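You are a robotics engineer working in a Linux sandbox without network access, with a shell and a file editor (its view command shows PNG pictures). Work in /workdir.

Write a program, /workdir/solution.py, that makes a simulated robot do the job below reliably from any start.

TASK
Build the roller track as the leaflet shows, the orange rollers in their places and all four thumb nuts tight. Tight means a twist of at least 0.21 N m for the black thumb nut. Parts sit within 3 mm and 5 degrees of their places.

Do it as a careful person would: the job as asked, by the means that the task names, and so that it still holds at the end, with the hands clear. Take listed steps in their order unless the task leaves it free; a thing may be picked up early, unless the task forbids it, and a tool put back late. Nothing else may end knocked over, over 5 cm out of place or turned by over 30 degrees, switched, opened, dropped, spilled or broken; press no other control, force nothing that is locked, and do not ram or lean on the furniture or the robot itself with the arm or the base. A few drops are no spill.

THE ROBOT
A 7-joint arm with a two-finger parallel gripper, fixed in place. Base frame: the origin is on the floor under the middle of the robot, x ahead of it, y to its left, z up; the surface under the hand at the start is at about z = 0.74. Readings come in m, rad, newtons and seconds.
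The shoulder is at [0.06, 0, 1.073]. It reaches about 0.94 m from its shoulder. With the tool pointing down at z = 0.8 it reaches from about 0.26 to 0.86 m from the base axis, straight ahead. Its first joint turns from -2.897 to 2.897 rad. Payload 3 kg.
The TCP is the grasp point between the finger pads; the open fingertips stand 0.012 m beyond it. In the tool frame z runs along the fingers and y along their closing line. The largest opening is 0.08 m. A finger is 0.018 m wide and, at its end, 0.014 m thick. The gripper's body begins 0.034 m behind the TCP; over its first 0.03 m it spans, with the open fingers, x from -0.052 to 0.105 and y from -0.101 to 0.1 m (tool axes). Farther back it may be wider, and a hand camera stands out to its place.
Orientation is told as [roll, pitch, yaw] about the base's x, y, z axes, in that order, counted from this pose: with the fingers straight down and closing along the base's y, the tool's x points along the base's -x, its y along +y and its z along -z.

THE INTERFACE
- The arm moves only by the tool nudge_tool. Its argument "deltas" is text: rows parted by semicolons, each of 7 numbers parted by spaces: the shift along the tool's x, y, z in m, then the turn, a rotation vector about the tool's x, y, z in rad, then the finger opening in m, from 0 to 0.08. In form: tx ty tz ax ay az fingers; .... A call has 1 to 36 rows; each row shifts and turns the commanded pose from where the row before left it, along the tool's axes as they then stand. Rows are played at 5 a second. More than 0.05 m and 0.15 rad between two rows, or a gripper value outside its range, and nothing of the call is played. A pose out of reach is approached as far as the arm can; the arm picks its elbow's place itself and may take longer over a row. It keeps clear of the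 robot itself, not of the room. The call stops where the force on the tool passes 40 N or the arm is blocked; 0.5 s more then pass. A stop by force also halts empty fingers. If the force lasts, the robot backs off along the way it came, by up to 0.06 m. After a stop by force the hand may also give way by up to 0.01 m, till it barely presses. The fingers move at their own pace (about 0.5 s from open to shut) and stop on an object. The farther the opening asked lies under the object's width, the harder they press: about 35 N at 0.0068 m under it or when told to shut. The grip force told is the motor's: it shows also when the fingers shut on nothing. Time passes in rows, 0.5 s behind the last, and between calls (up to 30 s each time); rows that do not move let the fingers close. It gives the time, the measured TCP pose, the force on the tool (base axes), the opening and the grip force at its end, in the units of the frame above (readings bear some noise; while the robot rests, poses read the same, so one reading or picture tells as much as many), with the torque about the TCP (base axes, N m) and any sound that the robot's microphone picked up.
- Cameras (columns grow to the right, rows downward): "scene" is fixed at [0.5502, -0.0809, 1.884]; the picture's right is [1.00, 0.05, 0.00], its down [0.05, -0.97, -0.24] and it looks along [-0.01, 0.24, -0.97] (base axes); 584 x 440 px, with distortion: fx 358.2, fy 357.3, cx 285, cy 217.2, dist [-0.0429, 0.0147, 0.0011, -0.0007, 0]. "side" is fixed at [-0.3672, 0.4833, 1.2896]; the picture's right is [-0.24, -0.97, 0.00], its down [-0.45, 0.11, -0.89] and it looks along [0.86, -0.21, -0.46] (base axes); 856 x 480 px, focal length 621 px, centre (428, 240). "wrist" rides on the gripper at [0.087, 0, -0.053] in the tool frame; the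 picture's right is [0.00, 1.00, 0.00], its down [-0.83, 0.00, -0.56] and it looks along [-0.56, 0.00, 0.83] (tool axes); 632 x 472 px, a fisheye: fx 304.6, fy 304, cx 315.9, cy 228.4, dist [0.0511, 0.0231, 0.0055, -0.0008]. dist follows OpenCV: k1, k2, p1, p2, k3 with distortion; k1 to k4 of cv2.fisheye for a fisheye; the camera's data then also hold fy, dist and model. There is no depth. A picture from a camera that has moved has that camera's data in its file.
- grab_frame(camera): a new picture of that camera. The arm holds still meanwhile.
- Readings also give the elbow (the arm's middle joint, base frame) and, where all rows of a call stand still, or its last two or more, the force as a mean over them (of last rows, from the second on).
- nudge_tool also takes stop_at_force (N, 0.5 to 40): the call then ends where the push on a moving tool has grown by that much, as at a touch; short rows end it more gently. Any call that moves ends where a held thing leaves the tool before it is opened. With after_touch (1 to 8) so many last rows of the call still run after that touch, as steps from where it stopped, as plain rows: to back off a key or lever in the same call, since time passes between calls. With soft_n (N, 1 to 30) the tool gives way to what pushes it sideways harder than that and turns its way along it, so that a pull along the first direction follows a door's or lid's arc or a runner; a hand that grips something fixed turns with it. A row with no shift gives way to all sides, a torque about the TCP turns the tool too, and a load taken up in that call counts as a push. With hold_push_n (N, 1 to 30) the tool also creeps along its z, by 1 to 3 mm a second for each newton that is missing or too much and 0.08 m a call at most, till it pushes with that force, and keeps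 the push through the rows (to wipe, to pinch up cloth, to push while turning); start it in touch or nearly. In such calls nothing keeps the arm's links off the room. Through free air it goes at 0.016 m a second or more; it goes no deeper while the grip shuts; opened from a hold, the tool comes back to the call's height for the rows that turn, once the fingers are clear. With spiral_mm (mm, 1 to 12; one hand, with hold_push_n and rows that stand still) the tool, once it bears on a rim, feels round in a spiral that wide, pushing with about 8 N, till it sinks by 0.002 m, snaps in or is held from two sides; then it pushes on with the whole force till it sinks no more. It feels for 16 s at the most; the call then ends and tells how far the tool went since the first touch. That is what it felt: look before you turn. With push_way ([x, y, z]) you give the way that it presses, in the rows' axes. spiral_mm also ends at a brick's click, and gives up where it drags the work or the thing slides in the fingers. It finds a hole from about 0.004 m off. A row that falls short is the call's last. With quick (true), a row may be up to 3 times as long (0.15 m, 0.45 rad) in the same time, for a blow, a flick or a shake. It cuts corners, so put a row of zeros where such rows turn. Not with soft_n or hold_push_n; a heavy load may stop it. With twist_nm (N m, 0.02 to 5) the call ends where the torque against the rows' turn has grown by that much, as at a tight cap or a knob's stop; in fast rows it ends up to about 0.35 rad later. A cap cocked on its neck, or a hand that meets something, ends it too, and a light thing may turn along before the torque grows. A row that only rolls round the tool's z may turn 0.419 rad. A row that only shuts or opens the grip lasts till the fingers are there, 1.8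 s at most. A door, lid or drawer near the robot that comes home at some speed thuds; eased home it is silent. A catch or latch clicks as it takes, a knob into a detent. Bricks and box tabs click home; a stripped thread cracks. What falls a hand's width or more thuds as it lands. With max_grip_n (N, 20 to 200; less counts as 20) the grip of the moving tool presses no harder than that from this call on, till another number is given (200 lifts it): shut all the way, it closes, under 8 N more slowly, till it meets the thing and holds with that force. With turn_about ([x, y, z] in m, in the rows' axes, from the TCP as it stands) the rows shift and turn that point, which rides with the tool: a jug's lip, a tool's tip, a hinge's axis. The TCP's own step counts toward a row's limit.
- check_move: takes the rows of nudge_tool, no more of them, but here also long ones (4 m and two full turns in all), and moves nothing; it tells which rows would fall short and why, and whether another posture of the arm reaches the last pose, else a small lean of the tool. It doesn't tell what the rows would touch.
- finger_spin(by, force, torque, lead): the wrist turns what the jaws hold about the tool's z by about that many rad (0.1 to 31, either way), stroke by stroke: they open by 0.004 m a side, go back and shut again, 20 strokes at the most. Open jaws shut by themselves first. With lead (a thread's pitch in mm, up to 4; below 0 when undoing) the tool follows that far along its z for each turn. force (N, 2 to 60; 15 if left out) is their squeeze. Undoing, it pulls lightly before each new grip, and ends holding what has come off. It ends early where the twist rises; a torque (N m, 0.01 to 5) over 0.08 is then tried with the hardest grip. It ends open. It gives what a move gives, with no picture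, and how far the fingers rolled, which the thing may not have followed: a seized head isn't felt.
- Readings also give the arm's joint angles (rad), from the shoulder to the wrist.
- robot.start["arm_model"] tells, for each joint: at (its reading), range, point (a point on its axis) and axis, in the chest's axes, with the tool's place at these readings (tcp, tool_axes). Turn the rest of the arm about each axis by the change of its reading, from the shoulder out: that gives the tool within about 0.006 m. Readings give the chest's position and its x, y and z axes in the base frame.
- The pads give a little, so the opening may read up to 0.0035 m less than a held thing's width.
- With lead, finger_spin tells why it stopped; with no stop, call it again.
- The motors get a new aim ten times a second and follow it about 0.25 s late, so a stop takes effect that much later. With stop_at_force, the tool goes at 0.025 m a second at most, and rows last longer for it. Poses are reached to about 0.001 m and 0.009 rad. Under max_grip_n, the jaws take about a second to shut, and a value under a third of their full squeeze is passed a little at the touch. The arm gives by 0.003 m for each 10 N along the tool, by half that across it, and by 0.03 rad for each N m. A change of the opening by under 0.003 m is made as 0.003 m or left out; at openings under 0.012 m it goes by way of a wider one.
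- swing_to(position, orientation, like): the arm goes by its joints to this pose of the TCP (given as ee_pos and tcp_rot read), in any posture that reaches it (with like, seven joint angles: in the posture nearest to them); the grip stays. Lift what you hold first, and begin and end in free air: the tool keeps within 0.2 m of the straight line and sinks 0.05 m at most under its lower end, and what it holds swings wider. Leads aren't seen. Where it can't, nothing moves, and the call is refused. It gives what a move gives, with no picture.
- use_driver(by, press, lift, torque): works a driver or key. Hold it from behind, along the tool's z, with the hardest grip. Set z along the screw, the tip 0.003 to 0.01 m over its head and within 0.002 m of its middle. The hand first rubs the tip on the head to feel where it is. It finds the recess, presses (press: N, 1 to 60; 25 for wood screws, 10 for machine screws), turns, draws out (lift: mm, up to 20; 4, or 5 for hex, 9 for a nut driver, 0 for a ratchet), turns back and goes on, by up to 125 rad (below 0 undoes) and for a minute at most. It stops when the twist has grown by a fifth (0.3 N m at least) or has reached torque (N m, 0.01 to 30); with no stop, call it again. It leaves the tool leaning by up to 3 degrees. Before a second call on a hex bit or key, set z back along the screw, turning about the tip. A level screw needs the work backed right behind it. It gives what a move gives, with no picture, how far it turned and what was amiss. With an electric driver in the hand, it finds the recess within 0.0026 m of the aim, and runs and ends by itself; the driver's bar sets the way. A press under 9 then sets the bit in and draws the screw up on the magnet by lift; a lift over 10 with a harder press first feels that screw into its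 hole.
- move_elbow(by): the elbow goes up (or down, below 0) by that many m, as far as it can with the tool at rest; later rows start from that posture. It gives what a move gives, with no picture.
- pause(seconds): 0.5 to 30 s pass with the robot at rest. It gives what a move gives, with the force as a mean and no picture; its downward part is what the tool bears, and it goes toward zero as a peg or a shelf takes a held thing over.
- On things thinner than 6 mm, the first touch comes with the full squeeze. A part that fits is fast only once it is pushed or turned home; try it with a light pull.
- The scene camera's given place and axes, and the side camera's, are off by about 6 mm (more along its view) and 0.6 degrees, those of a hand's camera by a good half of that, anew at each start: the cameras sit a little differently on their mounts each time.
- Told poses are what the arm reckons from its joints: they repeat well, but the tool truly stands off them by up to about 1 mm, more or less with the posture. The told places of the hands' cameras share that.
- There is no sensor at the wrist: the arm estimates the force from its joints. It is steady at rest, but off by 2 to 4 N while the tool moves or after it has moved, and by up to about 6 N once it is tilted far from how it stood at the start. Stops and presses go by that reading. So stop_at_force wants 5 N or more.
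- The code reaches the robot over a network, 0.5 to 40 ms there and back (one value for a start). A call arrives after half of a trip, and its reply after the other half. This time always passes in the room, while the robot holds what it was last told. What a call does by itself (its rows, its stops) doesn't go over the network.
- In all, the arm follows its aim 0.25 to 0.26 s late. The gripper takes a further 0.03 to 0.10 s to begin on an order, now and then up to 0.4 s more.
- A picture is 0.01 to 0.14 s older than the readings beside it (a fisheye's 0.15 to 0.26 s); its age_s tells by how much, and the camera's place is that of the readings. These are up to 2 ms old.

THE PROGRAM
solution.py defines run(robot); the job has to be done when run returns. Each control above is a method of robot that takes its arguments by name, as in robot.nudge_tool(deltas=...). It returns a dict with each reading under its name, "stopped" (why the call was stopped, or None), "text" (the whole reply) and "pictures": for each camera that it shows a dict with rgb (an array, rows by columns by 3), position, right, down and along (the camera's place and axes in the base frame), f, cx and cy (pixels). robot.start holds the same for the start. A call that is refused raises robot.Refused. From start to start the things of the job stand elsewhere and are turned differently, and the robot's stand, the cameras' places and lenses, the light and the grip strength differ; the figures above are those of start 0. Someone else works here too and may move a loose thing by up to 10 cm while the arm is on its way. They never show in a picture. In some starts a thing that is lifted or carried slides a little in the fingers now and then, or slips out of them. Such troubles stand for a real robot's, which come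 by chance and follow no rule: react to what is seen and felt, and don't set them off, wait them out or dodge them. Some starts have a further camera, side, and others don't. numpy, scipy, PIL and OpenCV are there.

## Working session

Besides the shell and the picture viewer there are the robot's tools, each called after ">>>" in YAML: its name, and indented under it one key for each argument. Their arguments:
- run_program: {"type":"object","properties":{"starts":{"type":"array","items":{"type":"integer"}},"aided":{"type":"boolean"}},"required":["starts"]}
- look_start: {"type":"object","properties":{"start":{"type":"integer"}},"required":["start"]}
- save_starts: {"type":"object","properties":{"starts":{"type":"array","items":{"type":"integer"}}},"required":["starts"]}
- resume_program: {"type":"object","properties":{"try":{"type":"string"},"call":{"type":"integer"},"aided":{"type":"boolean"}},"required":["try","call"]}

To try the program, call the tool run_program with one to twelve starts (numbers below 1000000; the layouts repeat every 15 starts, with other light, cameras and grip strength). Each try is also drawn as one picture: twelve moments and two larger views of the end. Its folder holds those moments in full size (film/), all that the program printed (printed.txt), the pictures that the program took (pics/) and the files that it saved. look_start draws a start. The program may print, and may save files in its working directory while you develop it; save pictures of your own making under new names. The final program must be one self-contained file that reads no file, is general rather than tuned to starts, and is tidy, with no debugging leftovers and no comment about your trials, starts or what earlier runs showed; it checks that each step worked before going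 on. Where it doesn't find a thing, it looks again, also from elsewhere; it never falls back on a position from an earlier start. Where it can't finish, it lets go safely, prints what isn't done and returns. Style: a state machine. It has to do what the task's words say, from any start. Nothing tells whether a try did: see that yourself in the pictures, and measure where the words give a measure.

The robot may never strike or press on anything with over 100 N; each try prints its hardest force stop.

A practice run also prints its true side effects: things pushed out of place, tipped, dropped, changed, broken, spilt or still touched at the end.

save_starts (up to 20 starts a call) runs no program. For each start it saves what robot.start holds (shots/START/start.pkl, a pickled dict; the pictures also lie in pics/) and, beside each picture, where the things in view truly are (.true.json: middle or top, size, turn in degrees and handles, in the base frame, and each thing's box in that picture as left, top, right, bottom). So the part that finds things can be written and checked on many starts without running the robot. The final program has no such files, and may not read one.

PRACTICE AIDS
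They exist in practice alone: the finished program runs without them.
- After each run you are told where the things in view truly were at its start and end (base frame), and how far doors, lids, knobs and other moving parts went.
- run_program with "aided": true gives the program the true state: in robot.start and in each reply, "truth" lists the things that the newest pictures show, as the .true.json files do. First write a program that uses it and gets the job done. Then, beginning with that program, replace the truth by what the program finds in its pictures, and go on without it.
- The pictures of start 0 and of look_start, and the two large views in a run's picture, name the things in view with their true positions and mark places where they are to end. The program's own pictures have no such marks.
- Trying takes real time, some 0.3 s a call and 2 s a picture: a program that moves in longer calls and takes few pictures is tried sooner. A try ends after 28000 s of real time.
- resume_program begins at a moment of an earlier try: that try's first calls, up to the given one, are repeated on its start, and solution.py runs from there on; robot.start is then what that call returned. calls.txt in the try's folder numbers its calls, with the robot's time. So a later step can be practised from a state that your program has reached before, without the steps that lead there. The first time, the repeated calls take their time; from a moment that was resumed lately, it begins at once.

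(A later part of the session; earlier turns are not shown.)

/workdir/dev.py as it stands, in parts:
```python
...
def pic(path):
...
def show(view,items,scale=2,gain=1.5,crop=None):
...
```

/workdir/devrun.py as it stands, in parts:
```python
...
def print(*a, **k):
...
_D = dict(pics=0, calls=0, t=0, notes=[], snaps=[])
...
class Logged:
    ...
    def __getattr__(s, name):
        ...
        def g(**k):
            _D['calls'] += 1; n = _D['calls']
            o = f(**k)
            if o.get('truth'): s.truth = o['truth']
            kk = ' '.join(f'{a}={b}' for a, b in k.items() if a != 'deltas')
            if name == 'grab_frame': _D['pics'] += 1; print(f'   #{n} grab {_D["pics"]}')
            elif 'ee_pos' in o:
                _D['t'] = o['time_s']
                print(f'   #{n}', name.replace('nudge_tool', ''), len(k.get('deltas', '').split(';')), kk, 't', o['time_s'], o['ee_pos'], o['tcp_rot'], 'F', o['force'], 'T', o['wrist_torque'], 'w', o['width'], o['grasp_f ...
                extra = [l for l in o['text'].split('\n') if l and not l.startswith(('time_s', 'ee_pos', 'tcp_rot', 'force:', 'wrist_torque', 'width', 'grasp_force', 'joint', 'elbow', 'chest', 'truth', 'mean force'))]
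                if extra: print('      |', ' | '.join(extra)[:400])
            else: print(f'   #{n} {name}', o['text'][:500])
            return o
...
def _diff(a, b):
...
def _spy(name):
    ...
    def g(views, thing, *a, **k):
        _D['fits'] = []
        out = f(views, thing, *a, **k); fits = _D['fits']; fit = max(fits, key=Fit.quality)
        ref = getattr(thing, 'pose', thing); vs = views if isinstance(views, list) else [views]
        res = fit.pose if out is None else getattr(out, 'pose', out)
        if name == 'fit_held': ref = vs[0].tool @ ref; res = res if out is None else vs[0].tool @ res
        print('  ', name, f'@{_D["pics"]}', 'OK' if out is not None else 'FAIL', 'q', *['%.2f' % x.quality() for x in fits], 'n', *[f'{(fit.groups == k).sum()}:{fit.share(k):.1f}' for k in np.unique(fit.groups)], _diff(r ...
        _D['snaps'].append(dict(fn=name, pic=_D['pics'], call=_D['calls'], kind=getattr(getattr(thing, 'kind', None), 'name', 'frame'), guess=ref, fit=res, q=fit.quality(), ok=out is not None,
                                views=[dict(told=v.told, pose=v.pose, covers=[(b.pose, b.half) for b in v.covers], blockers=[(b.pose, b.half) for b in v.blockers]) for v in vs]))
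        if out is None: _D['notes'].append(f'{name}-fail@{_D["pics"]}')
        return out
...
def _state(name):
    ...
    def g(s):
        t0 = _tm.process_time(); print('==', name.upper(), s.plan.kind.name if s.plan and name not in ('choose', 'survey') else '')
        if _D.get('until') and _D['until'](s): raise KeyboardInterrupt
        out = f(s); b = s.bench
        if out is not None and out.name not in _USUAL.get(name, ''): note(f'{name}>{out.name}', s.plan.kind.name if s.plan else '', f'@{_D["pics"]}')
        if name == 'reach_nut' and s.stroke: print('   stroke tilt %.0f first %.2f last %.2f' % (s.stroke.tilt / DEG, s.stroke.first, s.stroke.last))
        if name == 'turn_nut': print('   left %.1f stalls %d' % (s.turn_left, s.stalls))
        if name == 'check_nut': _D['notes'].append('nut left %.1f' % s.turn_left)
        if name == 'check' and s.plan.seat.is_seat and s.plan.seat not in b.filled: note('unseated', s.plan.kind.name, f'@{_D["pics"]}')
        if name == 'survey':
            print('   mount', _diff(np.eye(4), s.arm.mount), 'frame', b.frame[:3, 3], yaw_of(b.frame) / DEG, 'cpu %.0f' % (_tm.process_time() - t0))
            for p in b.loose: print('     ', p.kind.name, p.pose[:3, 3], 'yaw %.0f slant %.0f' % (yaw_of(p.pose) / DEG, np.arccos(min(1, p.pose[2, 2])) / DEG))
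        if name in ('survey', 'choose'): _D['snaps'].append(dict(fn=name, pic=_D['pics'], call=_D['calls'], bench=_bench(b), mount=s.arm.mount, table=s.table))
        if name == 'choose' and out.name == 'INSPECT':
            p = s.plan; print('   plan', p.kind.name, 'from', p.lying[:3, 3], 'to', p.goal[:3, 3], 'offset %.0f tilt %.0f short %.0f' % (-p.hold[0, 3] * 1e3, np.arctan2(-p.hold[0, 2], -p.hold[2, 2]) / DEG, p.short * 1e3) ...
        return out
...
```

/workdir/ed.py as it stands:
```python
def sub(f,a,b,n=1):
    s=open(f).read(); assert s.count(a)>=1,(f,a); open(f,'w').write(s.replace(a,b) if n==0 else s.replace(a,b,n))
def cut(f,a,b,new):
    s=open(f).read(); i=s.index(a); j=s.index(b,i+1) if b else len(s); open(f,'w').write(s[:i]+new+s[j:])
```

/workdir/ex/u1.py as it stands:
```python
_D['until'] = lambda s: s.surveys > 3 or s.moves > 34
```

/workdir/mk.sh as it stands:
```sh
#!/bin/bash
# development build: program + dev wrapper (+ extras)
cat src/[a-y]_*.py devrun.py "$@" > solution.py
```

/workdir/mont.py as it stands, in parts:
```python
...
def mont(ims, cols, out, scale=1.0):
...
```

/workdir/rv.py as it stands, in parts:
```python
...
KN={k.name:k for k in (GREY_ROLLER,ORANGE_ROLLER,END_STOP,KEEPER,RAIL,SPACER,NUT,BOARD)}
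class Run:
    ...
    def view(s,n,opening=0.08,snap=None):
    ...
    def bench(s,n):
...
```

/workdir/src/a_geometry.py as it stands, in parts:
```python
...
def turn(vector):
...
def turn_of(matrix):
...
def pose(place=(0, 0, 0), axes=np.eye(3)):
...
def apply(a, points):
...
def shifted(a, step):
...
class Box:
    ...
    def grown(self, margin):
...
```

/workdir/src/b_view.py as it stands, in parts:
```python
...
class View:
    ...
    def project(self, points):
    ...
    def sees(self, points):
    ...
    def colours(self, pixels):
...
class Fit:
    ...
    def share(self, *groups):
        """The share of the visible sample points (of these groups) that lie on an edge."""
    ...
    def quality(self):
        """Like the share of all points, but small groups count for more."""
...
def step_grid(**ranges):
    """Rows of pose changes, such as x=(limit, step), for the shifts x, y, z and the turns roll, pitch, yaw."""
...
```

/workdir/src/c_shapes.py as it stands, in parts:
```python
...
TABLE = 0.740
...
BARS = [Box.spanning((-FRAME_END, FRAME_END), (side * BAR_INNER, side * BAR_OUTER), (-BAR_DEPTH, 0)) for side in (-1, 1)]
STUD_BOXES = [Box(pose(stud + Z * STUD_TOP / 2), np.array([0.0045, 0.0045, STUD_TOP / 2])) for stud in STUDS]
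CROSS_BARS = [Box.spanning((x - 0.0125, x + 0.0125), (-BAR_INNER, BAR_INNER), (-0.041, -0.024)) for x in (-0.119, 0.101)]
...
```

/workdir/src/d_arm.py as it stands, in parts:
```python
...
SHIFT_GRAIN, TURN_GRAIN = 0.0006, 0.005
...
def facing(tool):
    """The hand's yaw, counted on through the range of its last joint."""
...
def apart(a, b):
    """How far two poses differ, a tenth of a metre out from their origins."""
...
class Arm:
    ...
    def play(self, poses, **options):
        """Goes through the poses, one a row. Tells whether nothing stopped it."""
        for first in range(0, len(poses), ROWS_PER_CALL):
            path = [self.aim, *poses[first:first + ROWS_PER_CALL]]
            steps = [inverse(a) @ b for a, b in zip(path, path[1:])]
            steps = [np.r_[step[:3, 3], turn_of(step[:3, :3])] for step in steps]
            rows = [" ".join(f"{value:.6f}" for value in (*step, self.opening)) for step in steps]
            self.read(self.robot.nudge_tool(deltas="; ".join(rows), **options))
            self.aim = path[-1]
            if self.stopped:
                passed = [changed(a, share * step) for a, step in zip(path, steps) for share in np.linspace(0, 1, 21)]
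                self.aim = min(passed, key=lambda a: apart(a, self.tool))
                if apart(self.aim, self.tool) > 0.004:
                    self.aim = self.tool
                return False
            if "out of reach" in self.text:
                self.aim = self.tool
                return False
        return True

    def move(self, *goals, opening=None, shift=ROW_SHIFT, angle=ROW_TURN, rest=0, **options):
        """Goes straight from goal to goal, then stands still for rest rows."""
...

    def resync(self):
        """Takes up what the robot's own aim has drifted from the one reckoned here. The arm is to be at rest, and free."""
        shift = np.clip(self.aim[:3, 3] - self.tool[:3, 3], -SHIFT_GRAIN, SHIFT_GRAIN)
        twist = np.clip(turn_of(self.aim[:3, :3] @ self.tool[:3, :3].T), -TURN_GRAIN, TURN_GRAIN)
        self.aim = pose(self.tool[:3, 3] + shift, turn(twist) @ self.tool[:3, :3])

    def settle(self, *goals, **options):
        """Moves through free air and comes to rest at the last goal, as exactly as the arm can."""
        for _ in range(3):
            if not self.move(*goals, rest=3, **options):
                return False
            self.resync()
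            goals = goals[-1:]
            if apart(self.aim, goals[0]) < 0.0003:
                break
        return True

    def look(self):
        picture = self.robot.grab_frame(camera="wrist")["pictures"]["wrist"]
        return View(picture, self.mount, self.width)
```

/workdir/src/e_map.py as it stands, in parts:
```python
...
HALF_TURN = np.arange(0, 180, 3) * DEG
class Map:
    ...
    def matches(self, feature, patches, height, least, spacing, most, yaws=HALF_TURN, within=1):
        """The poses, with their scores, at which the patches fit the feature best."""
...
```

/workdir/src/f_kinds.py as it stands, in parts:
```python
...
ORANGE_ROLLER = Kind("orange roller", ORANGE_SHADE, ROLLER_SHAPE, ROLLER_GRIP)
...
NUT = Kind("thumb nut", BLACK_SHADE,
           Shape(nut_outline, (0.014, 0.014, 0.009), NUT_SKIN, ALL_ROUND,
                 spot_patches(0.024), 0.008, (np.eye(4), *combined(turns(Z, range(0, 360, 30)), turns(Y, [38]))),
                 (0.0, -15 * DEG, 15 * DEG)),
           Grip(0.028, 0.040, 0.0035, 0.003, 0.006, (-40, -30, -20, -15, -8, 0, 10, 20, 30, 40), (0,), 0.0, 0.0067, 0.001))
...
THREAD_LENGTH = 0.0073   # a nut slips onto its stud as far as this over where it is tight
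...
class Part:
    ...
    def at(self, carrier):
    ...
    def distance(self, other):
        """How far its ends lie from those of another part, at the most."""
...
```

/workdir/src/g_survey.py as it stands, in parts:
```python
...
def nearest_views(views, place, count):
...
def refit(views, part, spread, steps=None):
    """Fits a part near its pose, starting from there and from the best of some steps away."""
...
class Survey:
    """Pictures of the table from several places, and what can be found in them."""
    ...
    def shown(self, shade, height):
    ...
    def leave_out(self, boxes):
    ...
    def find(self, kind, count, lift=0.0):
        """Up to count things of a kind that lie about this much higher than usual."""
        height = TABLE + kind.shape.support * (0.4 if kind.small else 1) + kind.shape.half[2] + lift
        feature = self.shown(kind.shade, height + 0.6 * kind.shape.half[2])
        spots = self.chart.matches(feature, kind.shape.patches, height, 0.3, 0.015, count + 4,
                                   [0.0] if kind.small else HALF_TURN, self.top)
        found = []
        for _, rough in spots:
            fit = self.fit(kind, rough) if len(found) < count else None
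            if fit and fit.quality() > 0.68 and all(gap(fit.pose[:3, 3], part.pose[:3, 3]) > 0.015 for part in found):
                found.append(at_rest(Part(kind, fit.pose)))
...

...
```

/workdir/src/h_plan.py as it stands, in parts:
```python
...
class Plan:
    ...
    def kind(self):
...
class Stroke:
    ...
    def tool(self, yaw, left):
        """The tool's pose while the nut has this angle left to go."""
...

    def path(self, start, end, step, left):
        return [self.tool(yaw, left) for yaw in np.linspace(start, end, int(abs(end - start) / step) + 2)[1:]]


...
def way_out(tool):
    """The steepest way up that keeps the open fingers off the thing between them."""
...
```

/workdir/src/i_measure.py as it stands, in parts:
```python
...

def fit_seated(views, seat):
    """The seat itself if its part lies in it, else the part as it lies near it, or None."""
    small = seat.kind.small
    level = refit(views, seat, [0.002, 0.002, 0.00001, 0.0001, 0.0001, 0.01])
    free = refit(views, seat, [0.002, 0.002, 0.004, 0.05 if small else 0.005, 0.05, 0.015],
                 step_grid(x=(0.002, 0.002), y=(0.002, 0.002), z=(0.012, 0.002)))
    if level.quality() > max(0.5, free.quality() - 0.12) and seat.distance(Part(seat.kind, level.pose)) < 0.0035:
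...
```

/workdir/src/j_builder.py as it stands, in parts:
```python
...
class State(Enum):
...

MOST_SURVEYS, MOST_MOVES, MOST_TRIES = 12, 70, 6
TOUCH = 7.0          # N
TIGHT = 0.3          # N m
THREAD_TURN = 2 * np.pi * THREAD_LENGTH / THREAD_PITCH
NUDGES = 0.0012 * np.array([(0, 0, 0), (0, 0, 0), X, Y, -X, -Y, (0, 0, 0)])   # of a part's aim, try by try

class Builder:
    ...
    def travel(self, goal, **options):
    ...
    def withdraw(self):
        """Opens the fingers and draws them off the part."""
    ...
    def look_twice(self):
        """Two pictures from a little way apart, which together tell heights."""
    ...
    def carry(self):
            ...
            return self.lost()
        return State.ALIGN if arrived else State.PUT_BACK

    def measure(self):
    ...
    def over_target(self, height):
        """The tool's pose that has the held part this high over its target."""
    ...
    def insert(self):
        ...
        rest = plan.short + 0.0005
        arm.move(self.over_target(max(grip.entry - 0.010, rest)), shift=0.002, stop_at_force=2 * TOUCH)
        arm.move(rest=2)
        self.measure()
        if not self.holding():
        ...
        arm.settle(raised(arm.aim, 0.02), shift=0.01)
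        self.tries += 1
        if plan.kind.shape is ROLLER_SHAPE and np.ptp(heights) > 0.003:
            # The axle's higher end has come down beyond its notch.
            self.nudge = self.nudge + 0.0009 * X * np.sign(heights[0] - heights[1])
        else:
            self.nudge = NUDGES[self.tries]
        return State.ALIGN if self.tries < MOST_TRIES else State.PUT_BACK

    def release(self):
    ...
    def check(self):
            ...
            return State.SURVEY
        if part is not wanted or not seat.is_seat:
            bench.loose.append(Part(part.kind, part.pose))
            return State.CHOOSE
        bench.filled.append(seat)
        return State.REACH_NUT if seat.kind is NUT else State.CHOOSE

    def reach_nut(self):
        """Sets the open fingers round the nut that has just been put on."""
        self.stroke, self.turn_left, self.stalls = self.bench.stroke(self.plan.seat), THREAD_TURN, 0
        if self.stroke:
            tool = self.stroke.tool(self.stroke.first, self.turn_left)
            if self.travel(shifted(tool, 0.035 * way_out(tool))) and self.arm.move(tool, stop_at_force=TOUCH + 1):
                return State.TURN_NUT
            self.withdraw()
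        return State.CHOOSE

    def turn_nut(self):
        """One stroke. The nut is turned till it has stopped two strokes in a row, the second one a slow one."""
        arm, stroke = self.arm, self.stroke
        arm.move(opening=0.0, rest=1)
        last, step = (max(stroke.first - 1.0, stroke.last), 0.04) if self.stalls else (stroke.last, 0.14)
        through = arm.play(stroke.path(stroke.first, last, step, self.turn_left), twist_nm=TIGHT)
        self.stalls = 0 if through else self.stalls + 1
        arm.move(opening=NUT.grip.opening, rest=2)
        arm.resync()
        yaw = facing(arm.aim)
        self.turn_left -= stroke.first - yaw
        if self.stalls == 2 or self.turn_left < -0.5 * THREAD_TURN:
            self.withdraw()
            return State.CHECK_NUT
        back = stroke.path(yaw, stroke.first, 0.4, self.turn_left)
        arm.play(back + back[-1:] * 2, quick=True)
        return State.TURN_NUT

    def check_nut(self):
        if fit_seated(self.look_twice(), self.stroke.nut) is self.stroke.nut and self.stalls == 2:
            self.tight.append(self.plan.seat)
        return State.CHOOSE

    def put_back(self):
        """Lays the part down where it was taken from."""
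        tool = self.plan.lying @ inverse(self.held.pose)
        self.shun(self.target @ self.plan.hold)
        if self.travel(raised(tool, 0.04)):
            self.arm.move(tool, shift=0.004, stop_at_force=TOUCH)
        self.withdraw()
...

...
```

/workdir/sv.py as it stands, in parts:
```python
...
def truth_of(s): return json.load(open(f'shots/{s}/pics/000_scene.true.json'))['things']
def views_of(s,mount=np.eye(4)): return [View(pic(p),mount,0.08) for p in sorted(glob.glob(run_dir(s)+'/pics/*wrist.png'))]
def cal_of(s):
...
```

```bash
cd /workdir && cat > t26.py <<'EOF'
from rv import *
import re
# seated parts against where the frame fit put their seats, in the heading's axes
for d in sorted(glob.glob('runs/'+sys.argv[1]+'_*')):
    R=Run(d[5:]); out={}
    for i,x in enumerate(R.snaps):
        if x['fn']!='fit_seated' or x['kind'] not in sys.argv[2:]: continue
        if x['kind']=='thumb nut' and x['guess'][2,3]<.838: continue
        k=KN[x['kind']]; vs=[]
        for n,dd in zip((x['pic']-1,x['pic']),x['views']):
            v=R.view(n); v.covers=[Box(*b) for b in dd['covers']]; vs.append(v)
        f=refit(vs,Part(k,x['guess']),[.003,.003,.003,.001,.001 if k.small else .03,.02]); h=turn(Z*-np.arctan2(-vs[0].tool[0,1],vs[0].tool[1,1]))
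        held=[y for y in R.snaps[:i] if y['fn']=='fit_held'][-1]
        out.setdefault(x['kind'],[]).append('@%d %s|%s'%(x['pic'],np.round(h@(f.pose[:3,3]-x['guess'][:3,3])*1e3,1),np.round(h@(held['fit'][:3,3]-x['guess'][:3,3])*1e3,1)))
    for k,v in out.items(): print(d[-3:],k[:6],'; '.join(v))
EOF
OMP_NUM_THREADS=1 python3 t26.py 017 "thumb nut" spacer "grey roller" "orange roller" "end stop" keeper rail; grep -n -B14 -A3 'passed its limit' runs/017_start8/log.txt | cut -c1-200 | grep -v 'mean force'
```

```text
rt0 orange @17 [-0.6 -1.1  0.9]|[-0.4 -1.1  0.9]; @31 [ 1.6 -0.8  0.3]|[ 1.6 -0.7  1. ]
rt0 grey r @24 [-0.3 -0.7  0.5]|[-0.4 -0.5  1. ]; @38 [-0.5  0.5  0.9]|[-0.2  0.5  1.4]; @45 [ 0.1 -0.3  0.4]|[ 0.2 -0.   1. ]; @52 [-0.1 -0.1  0.4]|[-0.1  0.1  1.2]; @59 [-0.2 -0.6  0.7]|[ 0.  -0.6  1.3]
rt0 end st @66 [-0.1  0.5  0.5]|[-0.2 -0.3 18.9]
rt0 keeper @73 [-0.2 -0.   0.6]|[ 0.7  0.3 43.7]; @92 [0.1 0.2 0.7]|[ 0.6  0.4 44.9]
rt0 spacer @99 [0.1 0.2 0.3]|[ 0.7  0.6 39.5]; @106 [-0.7 -0.1  0.4]|[ 0.7  0.3 38.8]; @113 [0.5 0.1 0.1]|[ 0.4 -0.2 37.5]; @120 [ 0.8 -0.7 -1.4]|[ 0.1 -0.2 37.4]
rt0 rail @127 [-0.2  0.3  0.6]|[-0.1  0.6 15.9]; @134 [-0.3  0.   1.1]|[-0.3  0.4 16.1]
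rt0 thumb  @141 [ 0.9  0.1 -0.3]|[0.5 0.2 1.4]; @153 [ 0.3  0.1 -0.2]|[-0.2  0.3  0.2]; @162 [-0.1  0.6  0.9]|[0.9 0.8 0.2]; @171 [0.3 0.  0.2]|[0.7 0.1 1.4]
rt3 grey r @17 [ 0.1 -0.1  0.6]|[-0.1  0.2  1.5]; @24 [0.3 0.1 0.2]|[0.3 0.2 0.4]; @31 [0.2 1.  0.1]|[0.3 0.9 0.4]; @38 [ 0.  -0.5  0.9]|[-0.  -0.1  0.9]; @55 [ 0.7 -0.5  0.5]|[ 0.6 -0.2  1.3]
rt3 orange @48 [-0.3  0.2  0.5]|[-0.1  0.2  1.1]; @62 [ 0.4 -0.6  0.3]|[ 0.5 -0.5  1. ]
rt3 end st @69 [-1.  -0.3 -0.1]|[ 1.  -0.4 18.3]
rt3 keeper @76 [-1.1 -0.7  0.2]|[ 0.7 -0.7 44.4]; @83 [-0.4 -0.7  0. ]|[ 0.1 -0.7 44.8]
rt3 spacer @90 [-0.1 -0.6  0.4]|[ 0.7 -0.4 38. ]; @97 [ 0.3 -0.5 -0. ]|[ 0.7 -0.4 38.7]; @104 [-1.  -0.3  0.6]|[ 0.3  0.2 38.8]; @111 [-1.3  0.1  1. ]|[ 0.4 -0.5 38.1]
rt3 rail @118 [ 0.4 -0.2 -0.2]|[-0.  -0.2 16.3]; @137 [-0.3 -0.1  0.7]|[ 0.1  0.3 16. ]
rt3 thumb  @145 [ 0.2  0.  -0.1]|[ 0.4 -0.   1.2]; @154 [-0.1  0.3 -0.5]|[-0.2  0.2  1.3]; @172 [-0.5  0.2 -0.7]|[-0.7  0.5  0.2]; @181 [-0.7  0.2  0. ]|[-0.9  0.4  0. ]
rt8 grey r @17 [0.5 0.1 0.7]|[0.7 0.3 0.6]; @34 [-0.8  0.1  0.5]|[-0.7  0.1  1.2]; @48 [ 0.6 -0.2  0.7]|[ 0.6 -0.   1.2]; @58 [-0.6  0.1  0.6]|[-0.3  0.2  1.2]; @68 [-0.1  0.1  0.3]|[0.2 0.4 1.9]
rt8 orange @24 [0.  0.3 0.7]|[0.2 0.6 1.1]; @41 [1.  0.1 0.6]|[0.7 0.2 0.5]
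rt8 keeper @75 [-0.7 -0.7 -0.4]|[ 0.  -1.  43.5]; @103 [-0.4 -0.1  0.5]|[-0.2 -0.5 42.9]; @113 [ 0.1 -0.3  0.1]|[ 0.  -0.3 43.9]
rt8 end st @82 [ 0.5 -0.1  0.7]|[ 0.3 -0.  16.6]; @89 [0.6 0.1 1.3]|[ 0.3 -0.2 18.1]; @96 [-0.3 -0.3  0.3]|[ 0.5 -0.4 18.1]
rt8 spacer @120 [-0.3 -0.7 -0.4]|[-0.2  0.2 38.2]; @127 [-0.4 -0.6 -0.3]|[ 0.1  0.1 38.2]; @134 [-1.  -0.   0.6]|[-0.1 -0.  38.5]; @141 [-1.  -0.4  0.1]|[ 0.2 -0.  37.9]
rt8 rail @148 [ 0.5 -0.3  0.1]|[-0.1 -0.3 16.2]; @167 [ 0.2 -0.4  0.5]|[ 0.4 -0.2 16.4]
rt8 thumb  @174 [-0.  -0.2 -0.6]|[0.6 0.3 0.4]; @186 [-0.4 -0.4 -0.3]|[-0.4 -0.1 -0.5]; @204 [-0.1 -0.1 -0.7]|[-0.4  0.6  1. ]; @213 [ 0.1  0.6 -0.3]|[-0.2  0.7 -0.3]
1374-== TURN_NUT thumb nut
1375-   #776  1  t 1298.1 [0.4634, 0.2521, 0.8429] [0.005, -0.001, 3.002] F [-5.0, -12.2, 0.4] T [0.18, -0.12, -0.01] w 0.0273 31.5 
1376-   #777  24 twist_nm=0.3 t 1303.5 [0.4664, 0.2514, 0.8422] [0.002, 0.0, -0.303] F [5.9, -16.5, -0.8] T [0.26, -0.06, 0.0] w 0.0273 31.7 
1377-   #778  2  t 1304.8 [0.4663, 0.2513, 0.8422] [0.002, 0.0, -0.302] F [-0.4, 0.5, -0.9] T [0.15, 0.03, -0.06] w 0.0402 0.1 
1378-   #779  11 quick=True t 1307.5 [0.4654, 0.2584, 0.8451] [-0.002, -0.002, 3.016] F [-3.3, -2.6, 0.7] T [0.02, -0.07, 0.01] w 0.041 2.2 
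1379-   left 7.0 stalls 0
1380-== TURN_NUT thumb nut
1381-   #780  1  t 1308.5 [0.4651, 0.2523, 0.8447] [0.006, -0.005, 3.009] F [-5.3, -17.8, 4.2] T [-0.07, 0.08, 0.07] w 0.0273 31.9 
1382-   #781  24 twist_nm=0.3 t 1313.8 [0.463, 0.2526, 0.8439] [-0.003, 0.012, -0.29] F [-8.5, -17.5, 2.7] T [0.46, -0.12, -0.04] w 0.0273 31.8 
1383-   #782  2  t 1315.3 [0.463, 0.2525, 0.8439] [-0.002, 0.012, -0.29] F [-0.3, -0.7, -0.2] T [0.37, -0.11, -0.01] w 0.0402 0.1 
1384-   #783  11 quick=True t 1318.2 [0.4701, 0.2578, 0.8442] [0.004, 0.005, 3.011] F [-2.7, -3.0, 0.5] T [0.15, -0.21, -0.04] w 0.0406 1.3 
1385-   left 3.7 stalls 0
1386-== TURN_NUT thumb nut
1387-   #784  1  t 1319.1 [0.4697, 0.2521, 0.8437] [0.012, 0.003, 3.014] F [-3.2, -2.9, 1.6] T [0.15, -0.22, -0.01] w 0.0273 31.3 STOP
1388:      | stops so far: 1, the hardest at 40 N | stopped in row 1: the force on the tool passed its limit at 40 N (the readings are from after the stop); the commanded pose is now the measured one
1389-   #785  24 twist_nm=0.3 t 1323.4 [0.4644, 0.2496, 0.8436] [0.0, 0.02, 0.845] F [-1.0, -1.6, 0.4] T [0.43, 0.0, -0.01] w 0.0269 31.9 STOP
1390:      | stops so far: 2, the hardest at 40 N | stopped in row 18: the force on the tool passed its limit at 40 N (the readings are from after the stop); the commanded pose is now the measured one
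1391-   #786  2  t 1324.6 [0.4647, 0.2496, 0.8428] [0.0, 0.02, 0.845] F [-0.9, -0.9, 0.6] T [0.28, -0.02, -0.05] w 0.0402 0.1 
1392-      | stops so far: 2, the hardest at 40 N
1393-   #787  8 quick=True t 1326.7 [0.4682, 0.2535, 0.8424] [0.004, 0.002, 3.007] F [0.3, -1.1, 0.1] T [0.31, -0.03, 0.03] w 0.0402 0.0 
```

```bash
cd /workdir && sed -n 1310,1410p runs/017_start8/log.txt | cut -c1-170 | grep -v 'mean force\|stops so\|^==\|left'; grep -A3 'fit_seated @82\|fit_seated @89' runs/017_start8/log.txt | cut -c1-220
```

```text
   fit_held @202 OK q 0.96 n 30:0.9 16:1.0 [0.0 -0.0 0.0 mm; -0.0 0.2 -0.0 deg]
   fit_frame @202 OK q 0.83 n 52:0.9 23:0.9 2:0.2 365:0.9 [0.1 0.2 0.0 mm; 0.0 0.0 0.0 deg]
   #735  1  t 1195.0 [0.4675, 0.2535, 0.8482] [0.0, 0.025, 1.03] F [-1.1, -0.6, 2.1] T [0.3, -0.12, 0.07] w 0.0402 0.0 
   #736  2  t 1196.0 [0.4672, 0.2536, 0.8676] [0.0, 0.025, 1.03] F [-0.6, -0.9, -1.3] T [0.28, 0.02, -0.1] w 0.0402 0.1 
   #737  4  t 1197.3 [0.4667, 0.254, 0.9127] [0.0, 0.025, 1.03] F [-1.0, 0.0, -0.5] T [0.2, -0.06, -0.05] w 0.0402 0.1 
   #738 grab 203
   #739  9  t 1199.7 [0.4156, 0.2844, 0.9126] [0.0, 0.025, 1.03] F [0.7, -0.9, -0.4] T [0.31, 0.11, -0.12] w 0.0402 0.1 
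   #740  4  t 1201.0 [0.4153, 0.2854, 0.9125] [0.0, 0.025, 1.03] F [0.2, -1.6, -0.1] T [0.4, 0.08, -0.14] w 0.0402 0.1 
   #741 grab 204
   fit_seated @204 OK q 0.90 0.93 n 96:0.9 32:1.0 [0.0 0.0 0.0 mm; 0.0 0.0 0.0 deg] [0.1 -0.5 -0.0 mm; -0.0 -0.0 -0.0 deg] [0.1 -0.1 -0.6 mm; -0.0 -0.4 0.0 deg]
   #742  22  t 1206.8 [0.4678, 0.2533, 0.8846] [0.005, -0.002, 3.008] F [-1.0, -0.5, 0.2] T [0.18, -0.14, -0.01] w 0.0402 0.0 
   #743  1 stop_at_force=8.0 t 1208.7 [0.4682, 0.2535, 0.8492] [0.005, -0.002, 3.009] F [-0.4, -1.0, 0.0] T [0.37, -0.03, 0.04] w 0.0402 0.0 
   stroke tilt 0 first 3.01 last -0.29
   #744  1  t 1209.6 [0.4678, 0.2522, 0.8488] [0.007, -0.002, 3.007] F [-1.0, -3.2, 0.3] T [0.3, 0.01, 0.02] w 0.0293 32.4 
   #745  24 twist_nm=0.3 t 1215.0 [0.4668, 0.2527, 0.8482] [0.002, 0.003, -0.293] F [-3.6, -2.4, -0.3] T [0.42, -0.11, -0.09] w 0.0293 31.9 
   #746  2  t 1215.9 [0.468, 0.2534, 0.8489] [0.002, 0.003, -0.293] F [-1.8, -1.3, -1.3] T [0.35, -0.19, -0.08] w 0.0402 0.0 
   #747  11 quick=True t 1218.6 [0.4685, 0.2532, 0.8483] [0.002, 0.0, 3.009] F [-1.3, -0.1, -0.3] T [0.09, -0.12, 0.01] w 0.0402 0.1 
   #748  1  t 1219.8 [0.4685, 0.2523, 0.8483] [0.006, 0.0, 3.009] F [-2.1, -2.3, -0.4] T [0.03, -0.12, -0.05] w 0.0289 32.7 
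   #749  24 twist_nm=0.3 t 1225.1 [0.4665, 0.2528, 0.8478] [-0.002, 0.004, -0.29] F [-6.2, -2.9, 0.4] T [0.34, -0.11, -0.06] w 0.0285 32.3 
   #750  2  t 1226.6 [0.4665, 0.2528, 0.8479] [-0.002, 0.004, -0.29] F [0.1, -0.9, 0.6] T [0.17, 0.03, -0.07] w 0.0398 0.1 
   #751  11 quick=True t 1229.4 [0.4693, 0.2536, 0.8481] [0.004, -0.002, 3.007] F [-1.0, -0.2, -0.3] T [0.13, 0.0, -0.12] w 0.0398 0.0 
   #752  1  t 1230.3 [0.4689, 0.2522, 0.8479] [0.007, -0.004, 3.007] F [-2.9, -3.5, 1.0] T [0.01, -0.03, -0.17] w 0.0273 32.4 
   #753  24 twist_nm=0.3 t 1238.4 [0.4656, 0.2531, 0.8475] [-0.005, 0.004, -0.288] F [-10.5, -4.2, 1.7] T [0.32, -0.01, -0.06] w 0.0273 32.3 
   #754  2  t 1239.8 [0.4654, 0.2531, 0.8475] [-0.005, 0.002, -0.29] F [-0.5, -1.1, -0.8] T [0.23, -0.06, -0.03] w 0.0402 0.2 
   #755  11 quick=True t 1242.5 [0.4705, 0.2536, 0.8476] [0.0, 0.0, 3.007] F [0.1, -0.4, -0.3] T [0.26, 0.08, 0.02] w 0.0402 0.0 
   #756  1  t 1243.4 [0.472, 0.2515, 0.8478] [0.004, 0.002, 3.005] F [-0.6, -5.7, 2.2] T [0.22, 0.04, 0.06] w 0.0269 32.1 
   #757  24 twist_nm=0.3 t 1248.8 [0.4664, 0.254, 0.8471] [-0.002, 0.009, -0.285] F [-15.1, -1.6, 4.3] T [0.37, 0.08, -0.07] w 0.0269 31.3 
   #758  2  t 1250.3 [0.4664, 0.254, 0.847] [0.0, 0.009, -0.288] F [-0.4, -1.2, 0.4] T [0.24, -0.07, -0.08] w 0.0402 0.1 
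   #759  11 quick=True t 1253.0 [0.4721, 0.2536, 0.8465] [0.002, 0.009, 3.002] F [-0.1, 0.1, 0.2] T [0.11, 0.02, -0.01] w 0.0402 0.1 
   #760  1  t 1254.0 [0.4723, 0.2525, 0.8467] [0.004, 0.009, 3.002] F [-0.7, -2.7, 0.4] T [0.05, 0.01, -0.02] w 0.0285 32.0 
   #761  24 twist_nm=0.3 t 1260.1 [0.4709, 0.2529, 0.8459] [-0.002, 0.0, -0.295] F [-3.3, -0.8, -0.3] T [0.21, 0.09, 0.05] w 0.0273 31.6 
   #762  2  t 1261.2 [0.4723, 0.2532, 0.8461] [0.002, -0.009, -0.295] F [-0.2, 0.0, -0.1] T [0.2, 0.03, -0.03] w 0.0402 0.0 
   #763  11 quick=True t 1264.0 [0.4685, 0.2531, 0.8462] [0.005, 0.0, 3.002] F [-0.3, -1.0, 0.5] T [0.22, -0.05, -0.01] w 0.0402 0.1 
   #764  1  t 1264.9 [0.4685, 0.2531, 0.8462] [0.007, 0.0, 3.002] F [-0.3, -1.0, 0.6] T [0.21, -0.04, -0.01] w 0.0285 32.1 
   #765  24 twist_nm=0.3 t 1270.2 [0.4717, 0.2523, 0.8461] [0.0, -0.004, -0.3] F [5.2, -1.7, 0.1] T [0.06, -0.28, 0.01] w 0.0273 32.3 
   #766  2  t 1271.8 [0.4717, 0.2523, 0.8461] [0.0, -0.005, -0.302] F [-1.4, 0.0, 0.2] T [0.14, -0.07, -0.04] w 0.0402 0.1 
   #767  11 quick=True t 1274.5 [0.4655, 0.2533, 0.8454] [0.003, -0.002, 3.007] F [-0.8, -1.6, -0.1] T [0.35, -0.13, -0.03] w 0.0402 0.0 
   #768  1  t 1275.4 [0.4655, 0.2535, 0.8454] [0.003, -0.002, 3.007] F [-0.8, -0.7, 0.0] T [0.36, -0.13, -0.01] w 0.0289 32.2 
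   #769  24 twist_nm=0.3 t 1281.2 [0.4698, 0.2504, 0.8448] [0.004, -0.005, -0.3] F [10.7, -4.3, -0.3] T [0.28, -0.12, 0.08] w 0.0273 31.8 
   #770  2  t 1282.7 [0.4698, 0.2503, 0.8448] [0.005, -0.005, -0.302] F [0.1, 1.4, -0.1] T [0.04, 0.11, 0.06] w 0.0402 0.1 
   #771  11 quick=True t 1285.4 [0.4643, 0.2556, 0.8446] [0.002, -0.002, 3.009] F [-0.5, -1.0, -0.6] T [0.26, -0.07, -0.02] w 0.0402 0.0 
   #772  1  t 1286.4 [0.4652, 0.2516, 0.8443] [0.007, -0.002, 3.003] F [-0.2, -11.2, 1.6] T [0.08, 0.0, -0.07] w 0.0273 31.9 
   #773  24 twist_nm=0.3 t 1292.9 [0.4679, 0.2508, 0.8438] [0.002, -0.003, -0.3] F [8.1, -9.9, 0.2] T [0.08, -0.15, 0.05] w 0.0273 31.9 
   #774  2  t 1294.5 [0.4679, 0.2507, 0.8438] [0.002, -0.002, -0.3] F [-1.6, 0.8, 0.1] T [0.04, -0.1, 0.01] w 0.0402 0.1 
   #775  11 quick=True t 1297.2 [0.464, 0.2569, 0.844] [0.0, 0.002, 3.007] F [-1.6, -0.2, -0.7] T [0.1, -0.1, 0.04] w 0.0406 0.4 
   #776  1  t 1298.1 [0.4634, 0.2521, 0.8429] [0.005, -0.001, 3.002] F [-5.0, -12.2, 0.4] T [0.18, -0.12, -0.01] w 0.0273 31.5 
   #777  24 twist_nm=0.3 t 1303.5 [0.4664, 0.2514, 0.8422] [0.002, 0.0, -0.303] F [5.9, -16.5, -0.8] T [0.26, -0.06, 0.0] w 0.0273 31.7 
   #778  2  t 1304.8 [0.4663, 0.2513, 0.8422] [0.002, 0.0, -0.302] F [-0.4, 0.5, -0.9] T [0.15, 0.03, -0.06] w 0.0402 0.1 
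   #779  11 quick=True t 1307.5 [0.4654, 0.2584, 0.8451] [-0.002, -0.002, 3.016] F [-3.3, -2.6, 0.7] T [0.02, -0.07, 0.01] w 0.041 2.2 
   #780  1  t 1308.5 [0.4651, 0.2523, 0.8447] [0.006, -0.005, 3.009] F [-5.3, -17.8, 4.2] T [-0.07, 0.08, 0.07] w 0.0273 31.9 
   #781  24 twist_nm=0.3 t 1313.8 [0.463, 0.2526, 0.8439] [-0.003, 0.012, -0.29] F [-8.5, -17.5, 2.7] T [0.46, -0.12, -0.04] w 0.0273 31.8 
   #782  2  t 1315.3 [0.463, 0.2525, 0.8439] [-0.002, 0.012, -0.29] F [-0.3, -0.7, -0.2] T [0.37, -0.11, -0.01] w 0.0402 0.1 
   #783  11 quick=True t 1318.2 [0.4701, 0.2578, 0.8442] [0.004, 0.005, 3.011] F [-2.7, -3.0, 0.5] T [0.15, -0.21, -0.04] w 0.0406 1.3 
   #784  1  t 1319.1 [0.4697, 0.2521, 0.8437] [0.012, 0.003, 3.014] F [-3.2, -2.9, 1.6] T [0.15, -0.22, -0.01] w 0.0273 31.3 STOP
   #785  24 twist_nm=0.3 t 1323.4 [0.4644, 0.2496, 0.8436] [0.0, 0.02, 0.845] F [-1.0, -1.6, 0.4] T [0.43, 0.0, -0.01] w 0.0269 31.9 STOP
   #786  2  t 1324.6 [0.4647, 0.2496, 0.8428] [0.0, 0.02, 0.845] F [-0.9, -0.9, 0.6] T [0.28, -0.02, -0.05] w 0.0402 0.1 
   #787  8 quick=True t 1326.7 [0.4682, 0.2535, 0.8424] [0.004, 0.002, 3.007] F [0.3, -1.1, 0.1] T [0.31, -0.03, 0.03] w 0.0402 0.0 
   #788  1  t 1327.6 [0.4681, 0.2531, 0.8423] [0.005, 0.002, 3.007] F [-0.1, -1.7, 0.1] T [0.16, -0.02, 0.05] w 0.0289 32.2 
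   #789  26 twist_nm=0.3 t 1333.4 [0.468, 0.2528, 0.8421] [0.004, 0.0, 2.005] F [-3.7, -1.4, 0.6] T [0.1, -0.09, -0.07] w 0.0289 32.1 
   #790  2  t 1334.5 [0.4688, 0.2531, 0.842] [0.004, 0.0, 2.005] F [-0.8, 0.1, -0.4] T [0.03, -0.06, -0.08] w 0.0398 0.0 
   #791  5 quick=True t 1336.0 [0.4682, 0.2535, 0.842] [0.0, 0.0, 3.004] F [-0.4, -1.3, -0.1] T [0.26, 0.01, 0.09] w 0.0398 0.0 
   #792  1  t 1337.0 [0.4682, 0.2532, 0.842] [0.0, 0.0, 3.004] F [-0.6, -2.3, -0.1] T [0.16, 0.05, 0.05] w 0.0273 31.8 
   #793  24 twist_nm=0.3 t 1342.3 [0.4673, 0.2534, 0.8412] [0.0, 0.0, -0.3] F [-3.9, -0.1, 0.6] T [0.26, -0.1, -0.03] w 0.0273 32.2 
   fit_seated @82 OK q 0.64 0.79 n 114:0.7 66:0.9 [0.6 -0.1 0.3 mm; 0.6 -0.3 -0.1 deg] [0.6 -0.4 0.0 mm; 0.0 -0.0 -0.1 deg] [0.6 -0.1 0.3 mm; 0.6 -0.3 -0.1 deg]
!! unseated end stop @82
== CHOOSE 
   plan end stop from [0.5751 0.2887 0.7948] to [0.149  0.     0.0095] offset 30 tilt -0 short 0
--
   fit_seated @89 OK q 0.54 0.76 n 114:0.6 66:0.9 [0.7 0.1 0.8 mm; 0.6 -0.2 -0.1 deg] [0.6 -0.6 0.0 mm; 0.0 0.0 -0.0 deg] [0.7 0.1 0.8 mm; 0.6 -0.2 -0.1 deg]
!! unseated end stop @89
== CHOOSE 
   plan end stop from [0.5749 0.2891 0.7953] to [0.149  0.     0.0095] offset 30 tilt -0 short 0
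```

```bash
cd /workdir && cat > /tmp/e3.py <<'EOF'
import sys; sys.path.insert(0,'/workdir')
from ed import *
J='src/j_builder.py'; I='src/i_measure.py'; H='src/h_plan.py'; D='src/d_arm.py'
cut(D,"    def resync(self):","    def look(self",'''    def settle(self, *goals, **options):
        """Moves through free air and comes to rest at the last goal, as exactly as the arm can."""
        for _ in range(3):
            if not self.move(*goals, rest=3, **options):
                return False
            shift = np.clip(self.aim[:3, 3] - self.tool[:3, 3], -SHIFT_GRAIN, SHIFT_GRAIN)
            twist = np.clip(turn_of(self.aim[:3, :3] @ self.tool[:3, :3].T), -TURN_GRAIN, TURN_GRAIN)
            self.aim = pose(self.tool[:3, 3] + shift, turn(twist) @ self.tool[:3, :3])
            goals = goals[-1:]
            if apart(self.aim, goals[0]) < 0.0003:
                break
        return True

    def feel_in(self):
        """Presses the held thing down lightly, and feels round for the way in."""
        self.move(rest=2, hold_push_n=8, spiral_mm=3, push_way=[float(value) for value in -self.aim[2, :3]])
        self.aim = self.tool

''')
sub(D,"                if apart(self.aim, self.tool) > 0.004:\n","                if apart(self.aim, self.tool) > 0.004 or \"now the measured one\" in self.text:\n")
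cut(I,"def fit_seated(",None,'''def fit_seated(views, seat):
    """The part that lies in or near a seat, or None."""
    spread = [0.002, 0.002, 0.004, 0.05 if seat.kind.small else 0.01, 0.05, 0.015]
    fit = refit(views, seat, spread, step_grid(x=(0.002, 0.002), y=(0.002, 0.002), z=(0.012, 0.002)))
    return Part(seat.kind, fit.pose) if fit.quality() > 0.5 else None
''')
sub(J,"np.array([(0, 0, 0), (0, 0, 0), X, Y, -X, -Y, (0, 0, 0)])","np.array([(0, 0, 0), -X, X, Y, -Y, -2 * X, 2 * X])")
sub(J,"MOST_SURVEYS, MOST_MOVES, MOST_TRIES = 12, 70, 6","MOST_SURVEYS, MOST_MOVES = 12, 70")
sub(J,'''        arm.move(self.over_target(max(grip.entry - 0.010, rest)), shift=0.002, stop_at_force=2 * TOUCH)
        arm.move(rest=2)
''','''        entered = self.over_target(max(grip.entry - 0.010, rest))
        arm.move(entered, shift=0.002, stop_at_force=2 * TOUCH)
        arm.move(rest=2)
        if plan.kind is NUT and arm.tool[2, 3] > entered[2, 3] + 0.0025:
            arm.feel_in()
''')
sub(J,'''        self.tries += 1
        if plan.kind.shape''','''        self.tries += 1
        if self.tries == len(NUDGES):
            return State.PUT_BACK
        if plan.kind.shape''')
sub(J,"        return State.ALIGN if self.tries < MOST_TRIES else State.PUT_BACK\n","        return State.ALIGN\n")
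sub(J,'''        if part is not wanted or not seat.is_seat:
            bench.loose.append(Part(part.kind, part.pose))
            return State.CHOOSE
        bench.filled.append(seat)
''','''        if part.distance(wanted) > SEATED or not seat.is_seat:
            bench.loose.append(part)
            return State.CHOOSE
        bench.filled.append(seat)
        self.turn_left, self.tries = THREAD_TURN, 0
''')
sub(J,"TOUCH = 7.0          # N\n","SEATED = 0.0035      # m\nTOUCH = 7.0          # N\n")
cut(J,"    def reach_nut(self):","    def put_back(self):",'''    def reach_nut(self):
        """Sets the open fingers round the nut that has just been put on."""
        self.stroke, self.stalls = self.bench.stroke(self.plan.seat), 0
        if self.stroke is None:
            return State.CHOOSE
        tool = self.stroke.tool(self.stroke.first, self.turn_left)
        if self.travel(shifted(tool, 0.035 * way_out(tool))) and self.arm.move(tool, stop_at_force=TOUCH + 1):
            return State.TURN_NUT
        self.withdraw()
        return State.CHECK_NUT

    def turn_nut(self):
        """One stroke. The twist reading is rough, so a stop has to be borne out by two more, in short and slow strokes."""
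        arm, stroke = self.arm, self.stroke
        arm.move(opening=0.0, rest=1)
        last, step = (max(stroke.first - 0.7, stroke.last), 0.04) if self.stalls else (stroke.last, 0.14)
        through = arm.play(stroke.path(last, step, self.turn_left), twist_nm=TIGHT)
        self.stalls = 0 if through else self.stalls + 1
        self.turn_left -= stroke.first - facing(arm.aim)
        arm.move(opening=NUT.grip.opening, rest=1)
        if self.stalls < STALLS and self.turn_left > -0.4 * THREAD_TURN:
            if arm.settle(stroke.tool(stroke.first, self.turn_left), angle=0.4, quick=True):
                return State.TURN_NUT
        self.withdraw()
        return State.CHECK_NUT

    def check_nut(self):
        """A nut is tight if it has withstood the twist and is seen to be down on the rail."""
        nut = fit_seated(self.look_twice(), self.stroke.nut)
        if nut:
            height = nut.pose[2, 3] - self.stroke.nut.pose[2, 3]
            if height < 0.0015 and self.stalls == STALLS:
                self.tight.append(self.plan.seat)
                return State.CHOOSE
            self.turn_left = THREAD_TURN * np.clip(height / THREAD_LENGTH, 0, 1)
        self.tries += 1
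        return State.REACH_NUT if self.tries < 4 else State.CHOOSE

''')
sub(J,"TIGHT = 0.3          # N m\n","TIGHT = 0.3          # N m\nSTALLS = 3\n")
sub(H,'''    def path(self, start, end, step, left):
        return [self.tool(yaw, left) for yaw in np.linspace(start, end, int(abs(end - start) / step) + 2)[1:]]''','''    def path(self, last, step, left):
        return [self.tool(yaw, left) for yaw in np.linspace(self.first, last, int((self.first - last) / step) + 2)[1:]]''')
sub('devrun.py',"*([_diff(ref, x.pose) for x in fits[-(1 + (name == 'fit_seated')):]] if name in ('fit_held', 'fit_seated') and len(fits) > 1 else [])","*([_diff(ref, fits[-1].pose)] if name == 'fit_held' and len(fits) > 1 else [])")
sub('devrun.py',"                if extra: print(","                if any(w in o['text'] for w in ('crack', 'thud', 'sound', 'click')): _D['notes'].append('SOUND@%d' % _D['pics'])\n                if 'spiral_mm' in k: _D['notes'].append('spiral@%d' % _D['pics'])\n                if extra: print(")
sub('devrun.py',"'nut left %.1f'","'nut %.0f'")
EOF
python3 /tmp/e3.py; cat sv.py; cat > t27.py <<'EOF'
from sv import *
s=12
M,G=cal_of(s); vs=views_of(s,M)
P=apply(G,[[x,y,-.045] for x in (-.07,-.03,0.01,.05) for y in (-.05,0,.05)])
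tab=np.median(np.concatenate([v.colours(v.project(P)[None])[0][v.sees(P)] for v in vs]),0)
S=Survey(vs,G[:3,3],tab); S.leave_out([b.grown(.002).at(G) for b in BARS+STUD_BOXES+CROSS_BARS])
print([ (t['centre']) for t in truth_of(s) if 'orange' in t['name']])
k=ORANGE_ROLLER; h=TABLE+.012+.014
for sc,r in S.chart.matches(S.shown(k.shade,h+.008),k.shape.patches,h,.3,.015,6,HALF_TURN,S.top):
    f=S.fit(k,r); print(sc,r[:3,3],f.pose[:3,3],f.quality(),f.share(0),f.share(1))
    if f.quality()<.7: mont([show(v,[(k.shape.outline,f.pose)],1) for v in nearest_views(S.views,r[:3,3],4)],2,'v/a.png')
EOF
OMP_NUM_THREADS=1 python3 t27.py
```

```text
from dev import *
def run_dir(s): return f'runs/013_start{s}' if s<8 else f'runs/014_start{s}'
def truth_of(s): return json.load(open(f'shots/{s}/pics/000_scene.true.json'))['things']
def views_of(s,mount=np.eye(4)): return [View(pic(p),mount,0.08) for p in sorted(glob.glob(run_dir(s)+'/pics/*wrist.png'))]
def cal_of(s):
    d=np.load(f'v/cal{s}.npz'); return d['M'],d['G']
if __name__=='__main__':
  for s in range(15):
    vs=views_of(s); f=find_frame(vs[:1]); t0=time.time()
    g=flat_pose([*f.pose[:2,3],TABLE+FRAME_HEIGHT],yaw_of(f.pose))
    M,G,sh=calibrate(vs[1:],g)
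    M2,G2,sh2=calibrate([vs[i] for i in (2,3,4,7,8,9)],g)
    M3,G3,sh3=calibrate([vs[i] for i in (1,2,3,4,5,7,9)],g)
    fr=truth_of(s)[0]
    print(s,'M',(M[:3,3]*1e3).round(1),(turn_of(M[:3,:3])/DEG).round(2),'G-true',((G[:3,3]-[*fr['centre'][:2],.785])*1e3).round(1),(turn_of(G[:3,:3]@flat_pose(Z,fr['yaw']*DEG)[:3,:3].T)/DEG).round(2),'%.2f'%sh,
      '| dM',((M2-M)[:3,3]*1e3).round(1),((M3-M)[:3,3]*1e3).round(1),'%.0fs'%(time.time()-t0))
    np.savez(f'v/cal{s}.npz',M=M,G=G)
[[0.245, 0.6, 0.766], [0.317, 0.71, 0.766]]
0.8692346811294556 [0.24431482 0.60067475 0.766     ] [0.24523346 0.59963937 0.76539777] 0.7597777698457577 0.6422287390029325 0.9619047619047619
0.8497573137283325 [0.31931482 0.70867475 0.766     ] [0.31794397 0.70971256 0.76619168] 0.678389178494915 0.559375 0.8764985832594616
```

View /workdir/v/a.png

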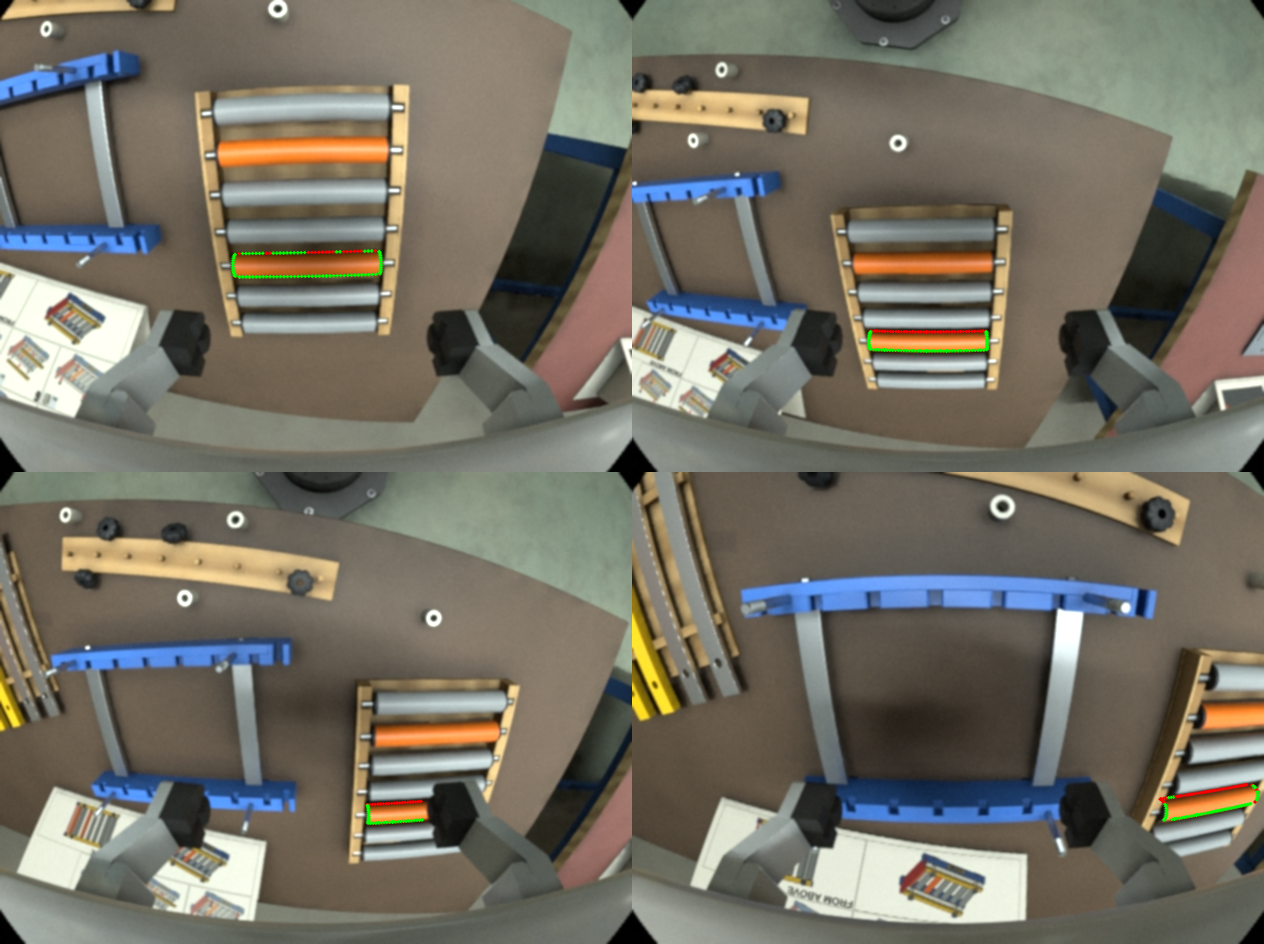

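```bash
cd /workdir && cat > /tmp/e4.py <<'EOF'
import sys; sys.path.insert(0,'/workdir')
from ed import *
G='src/g_survey.py'
sub(G,"        for _, rough in spots:","        for score, rough in spots:")
sub(G,"fit.quality() > 0.68 and","fit.quality() + 0.3 * score > 0.79 and")
EOF
python3 /tmp/e4.py
./mk.sh ex/u1.py && python3 -c "import solution" && rm -f log.txt
```

```text
(no output)
```

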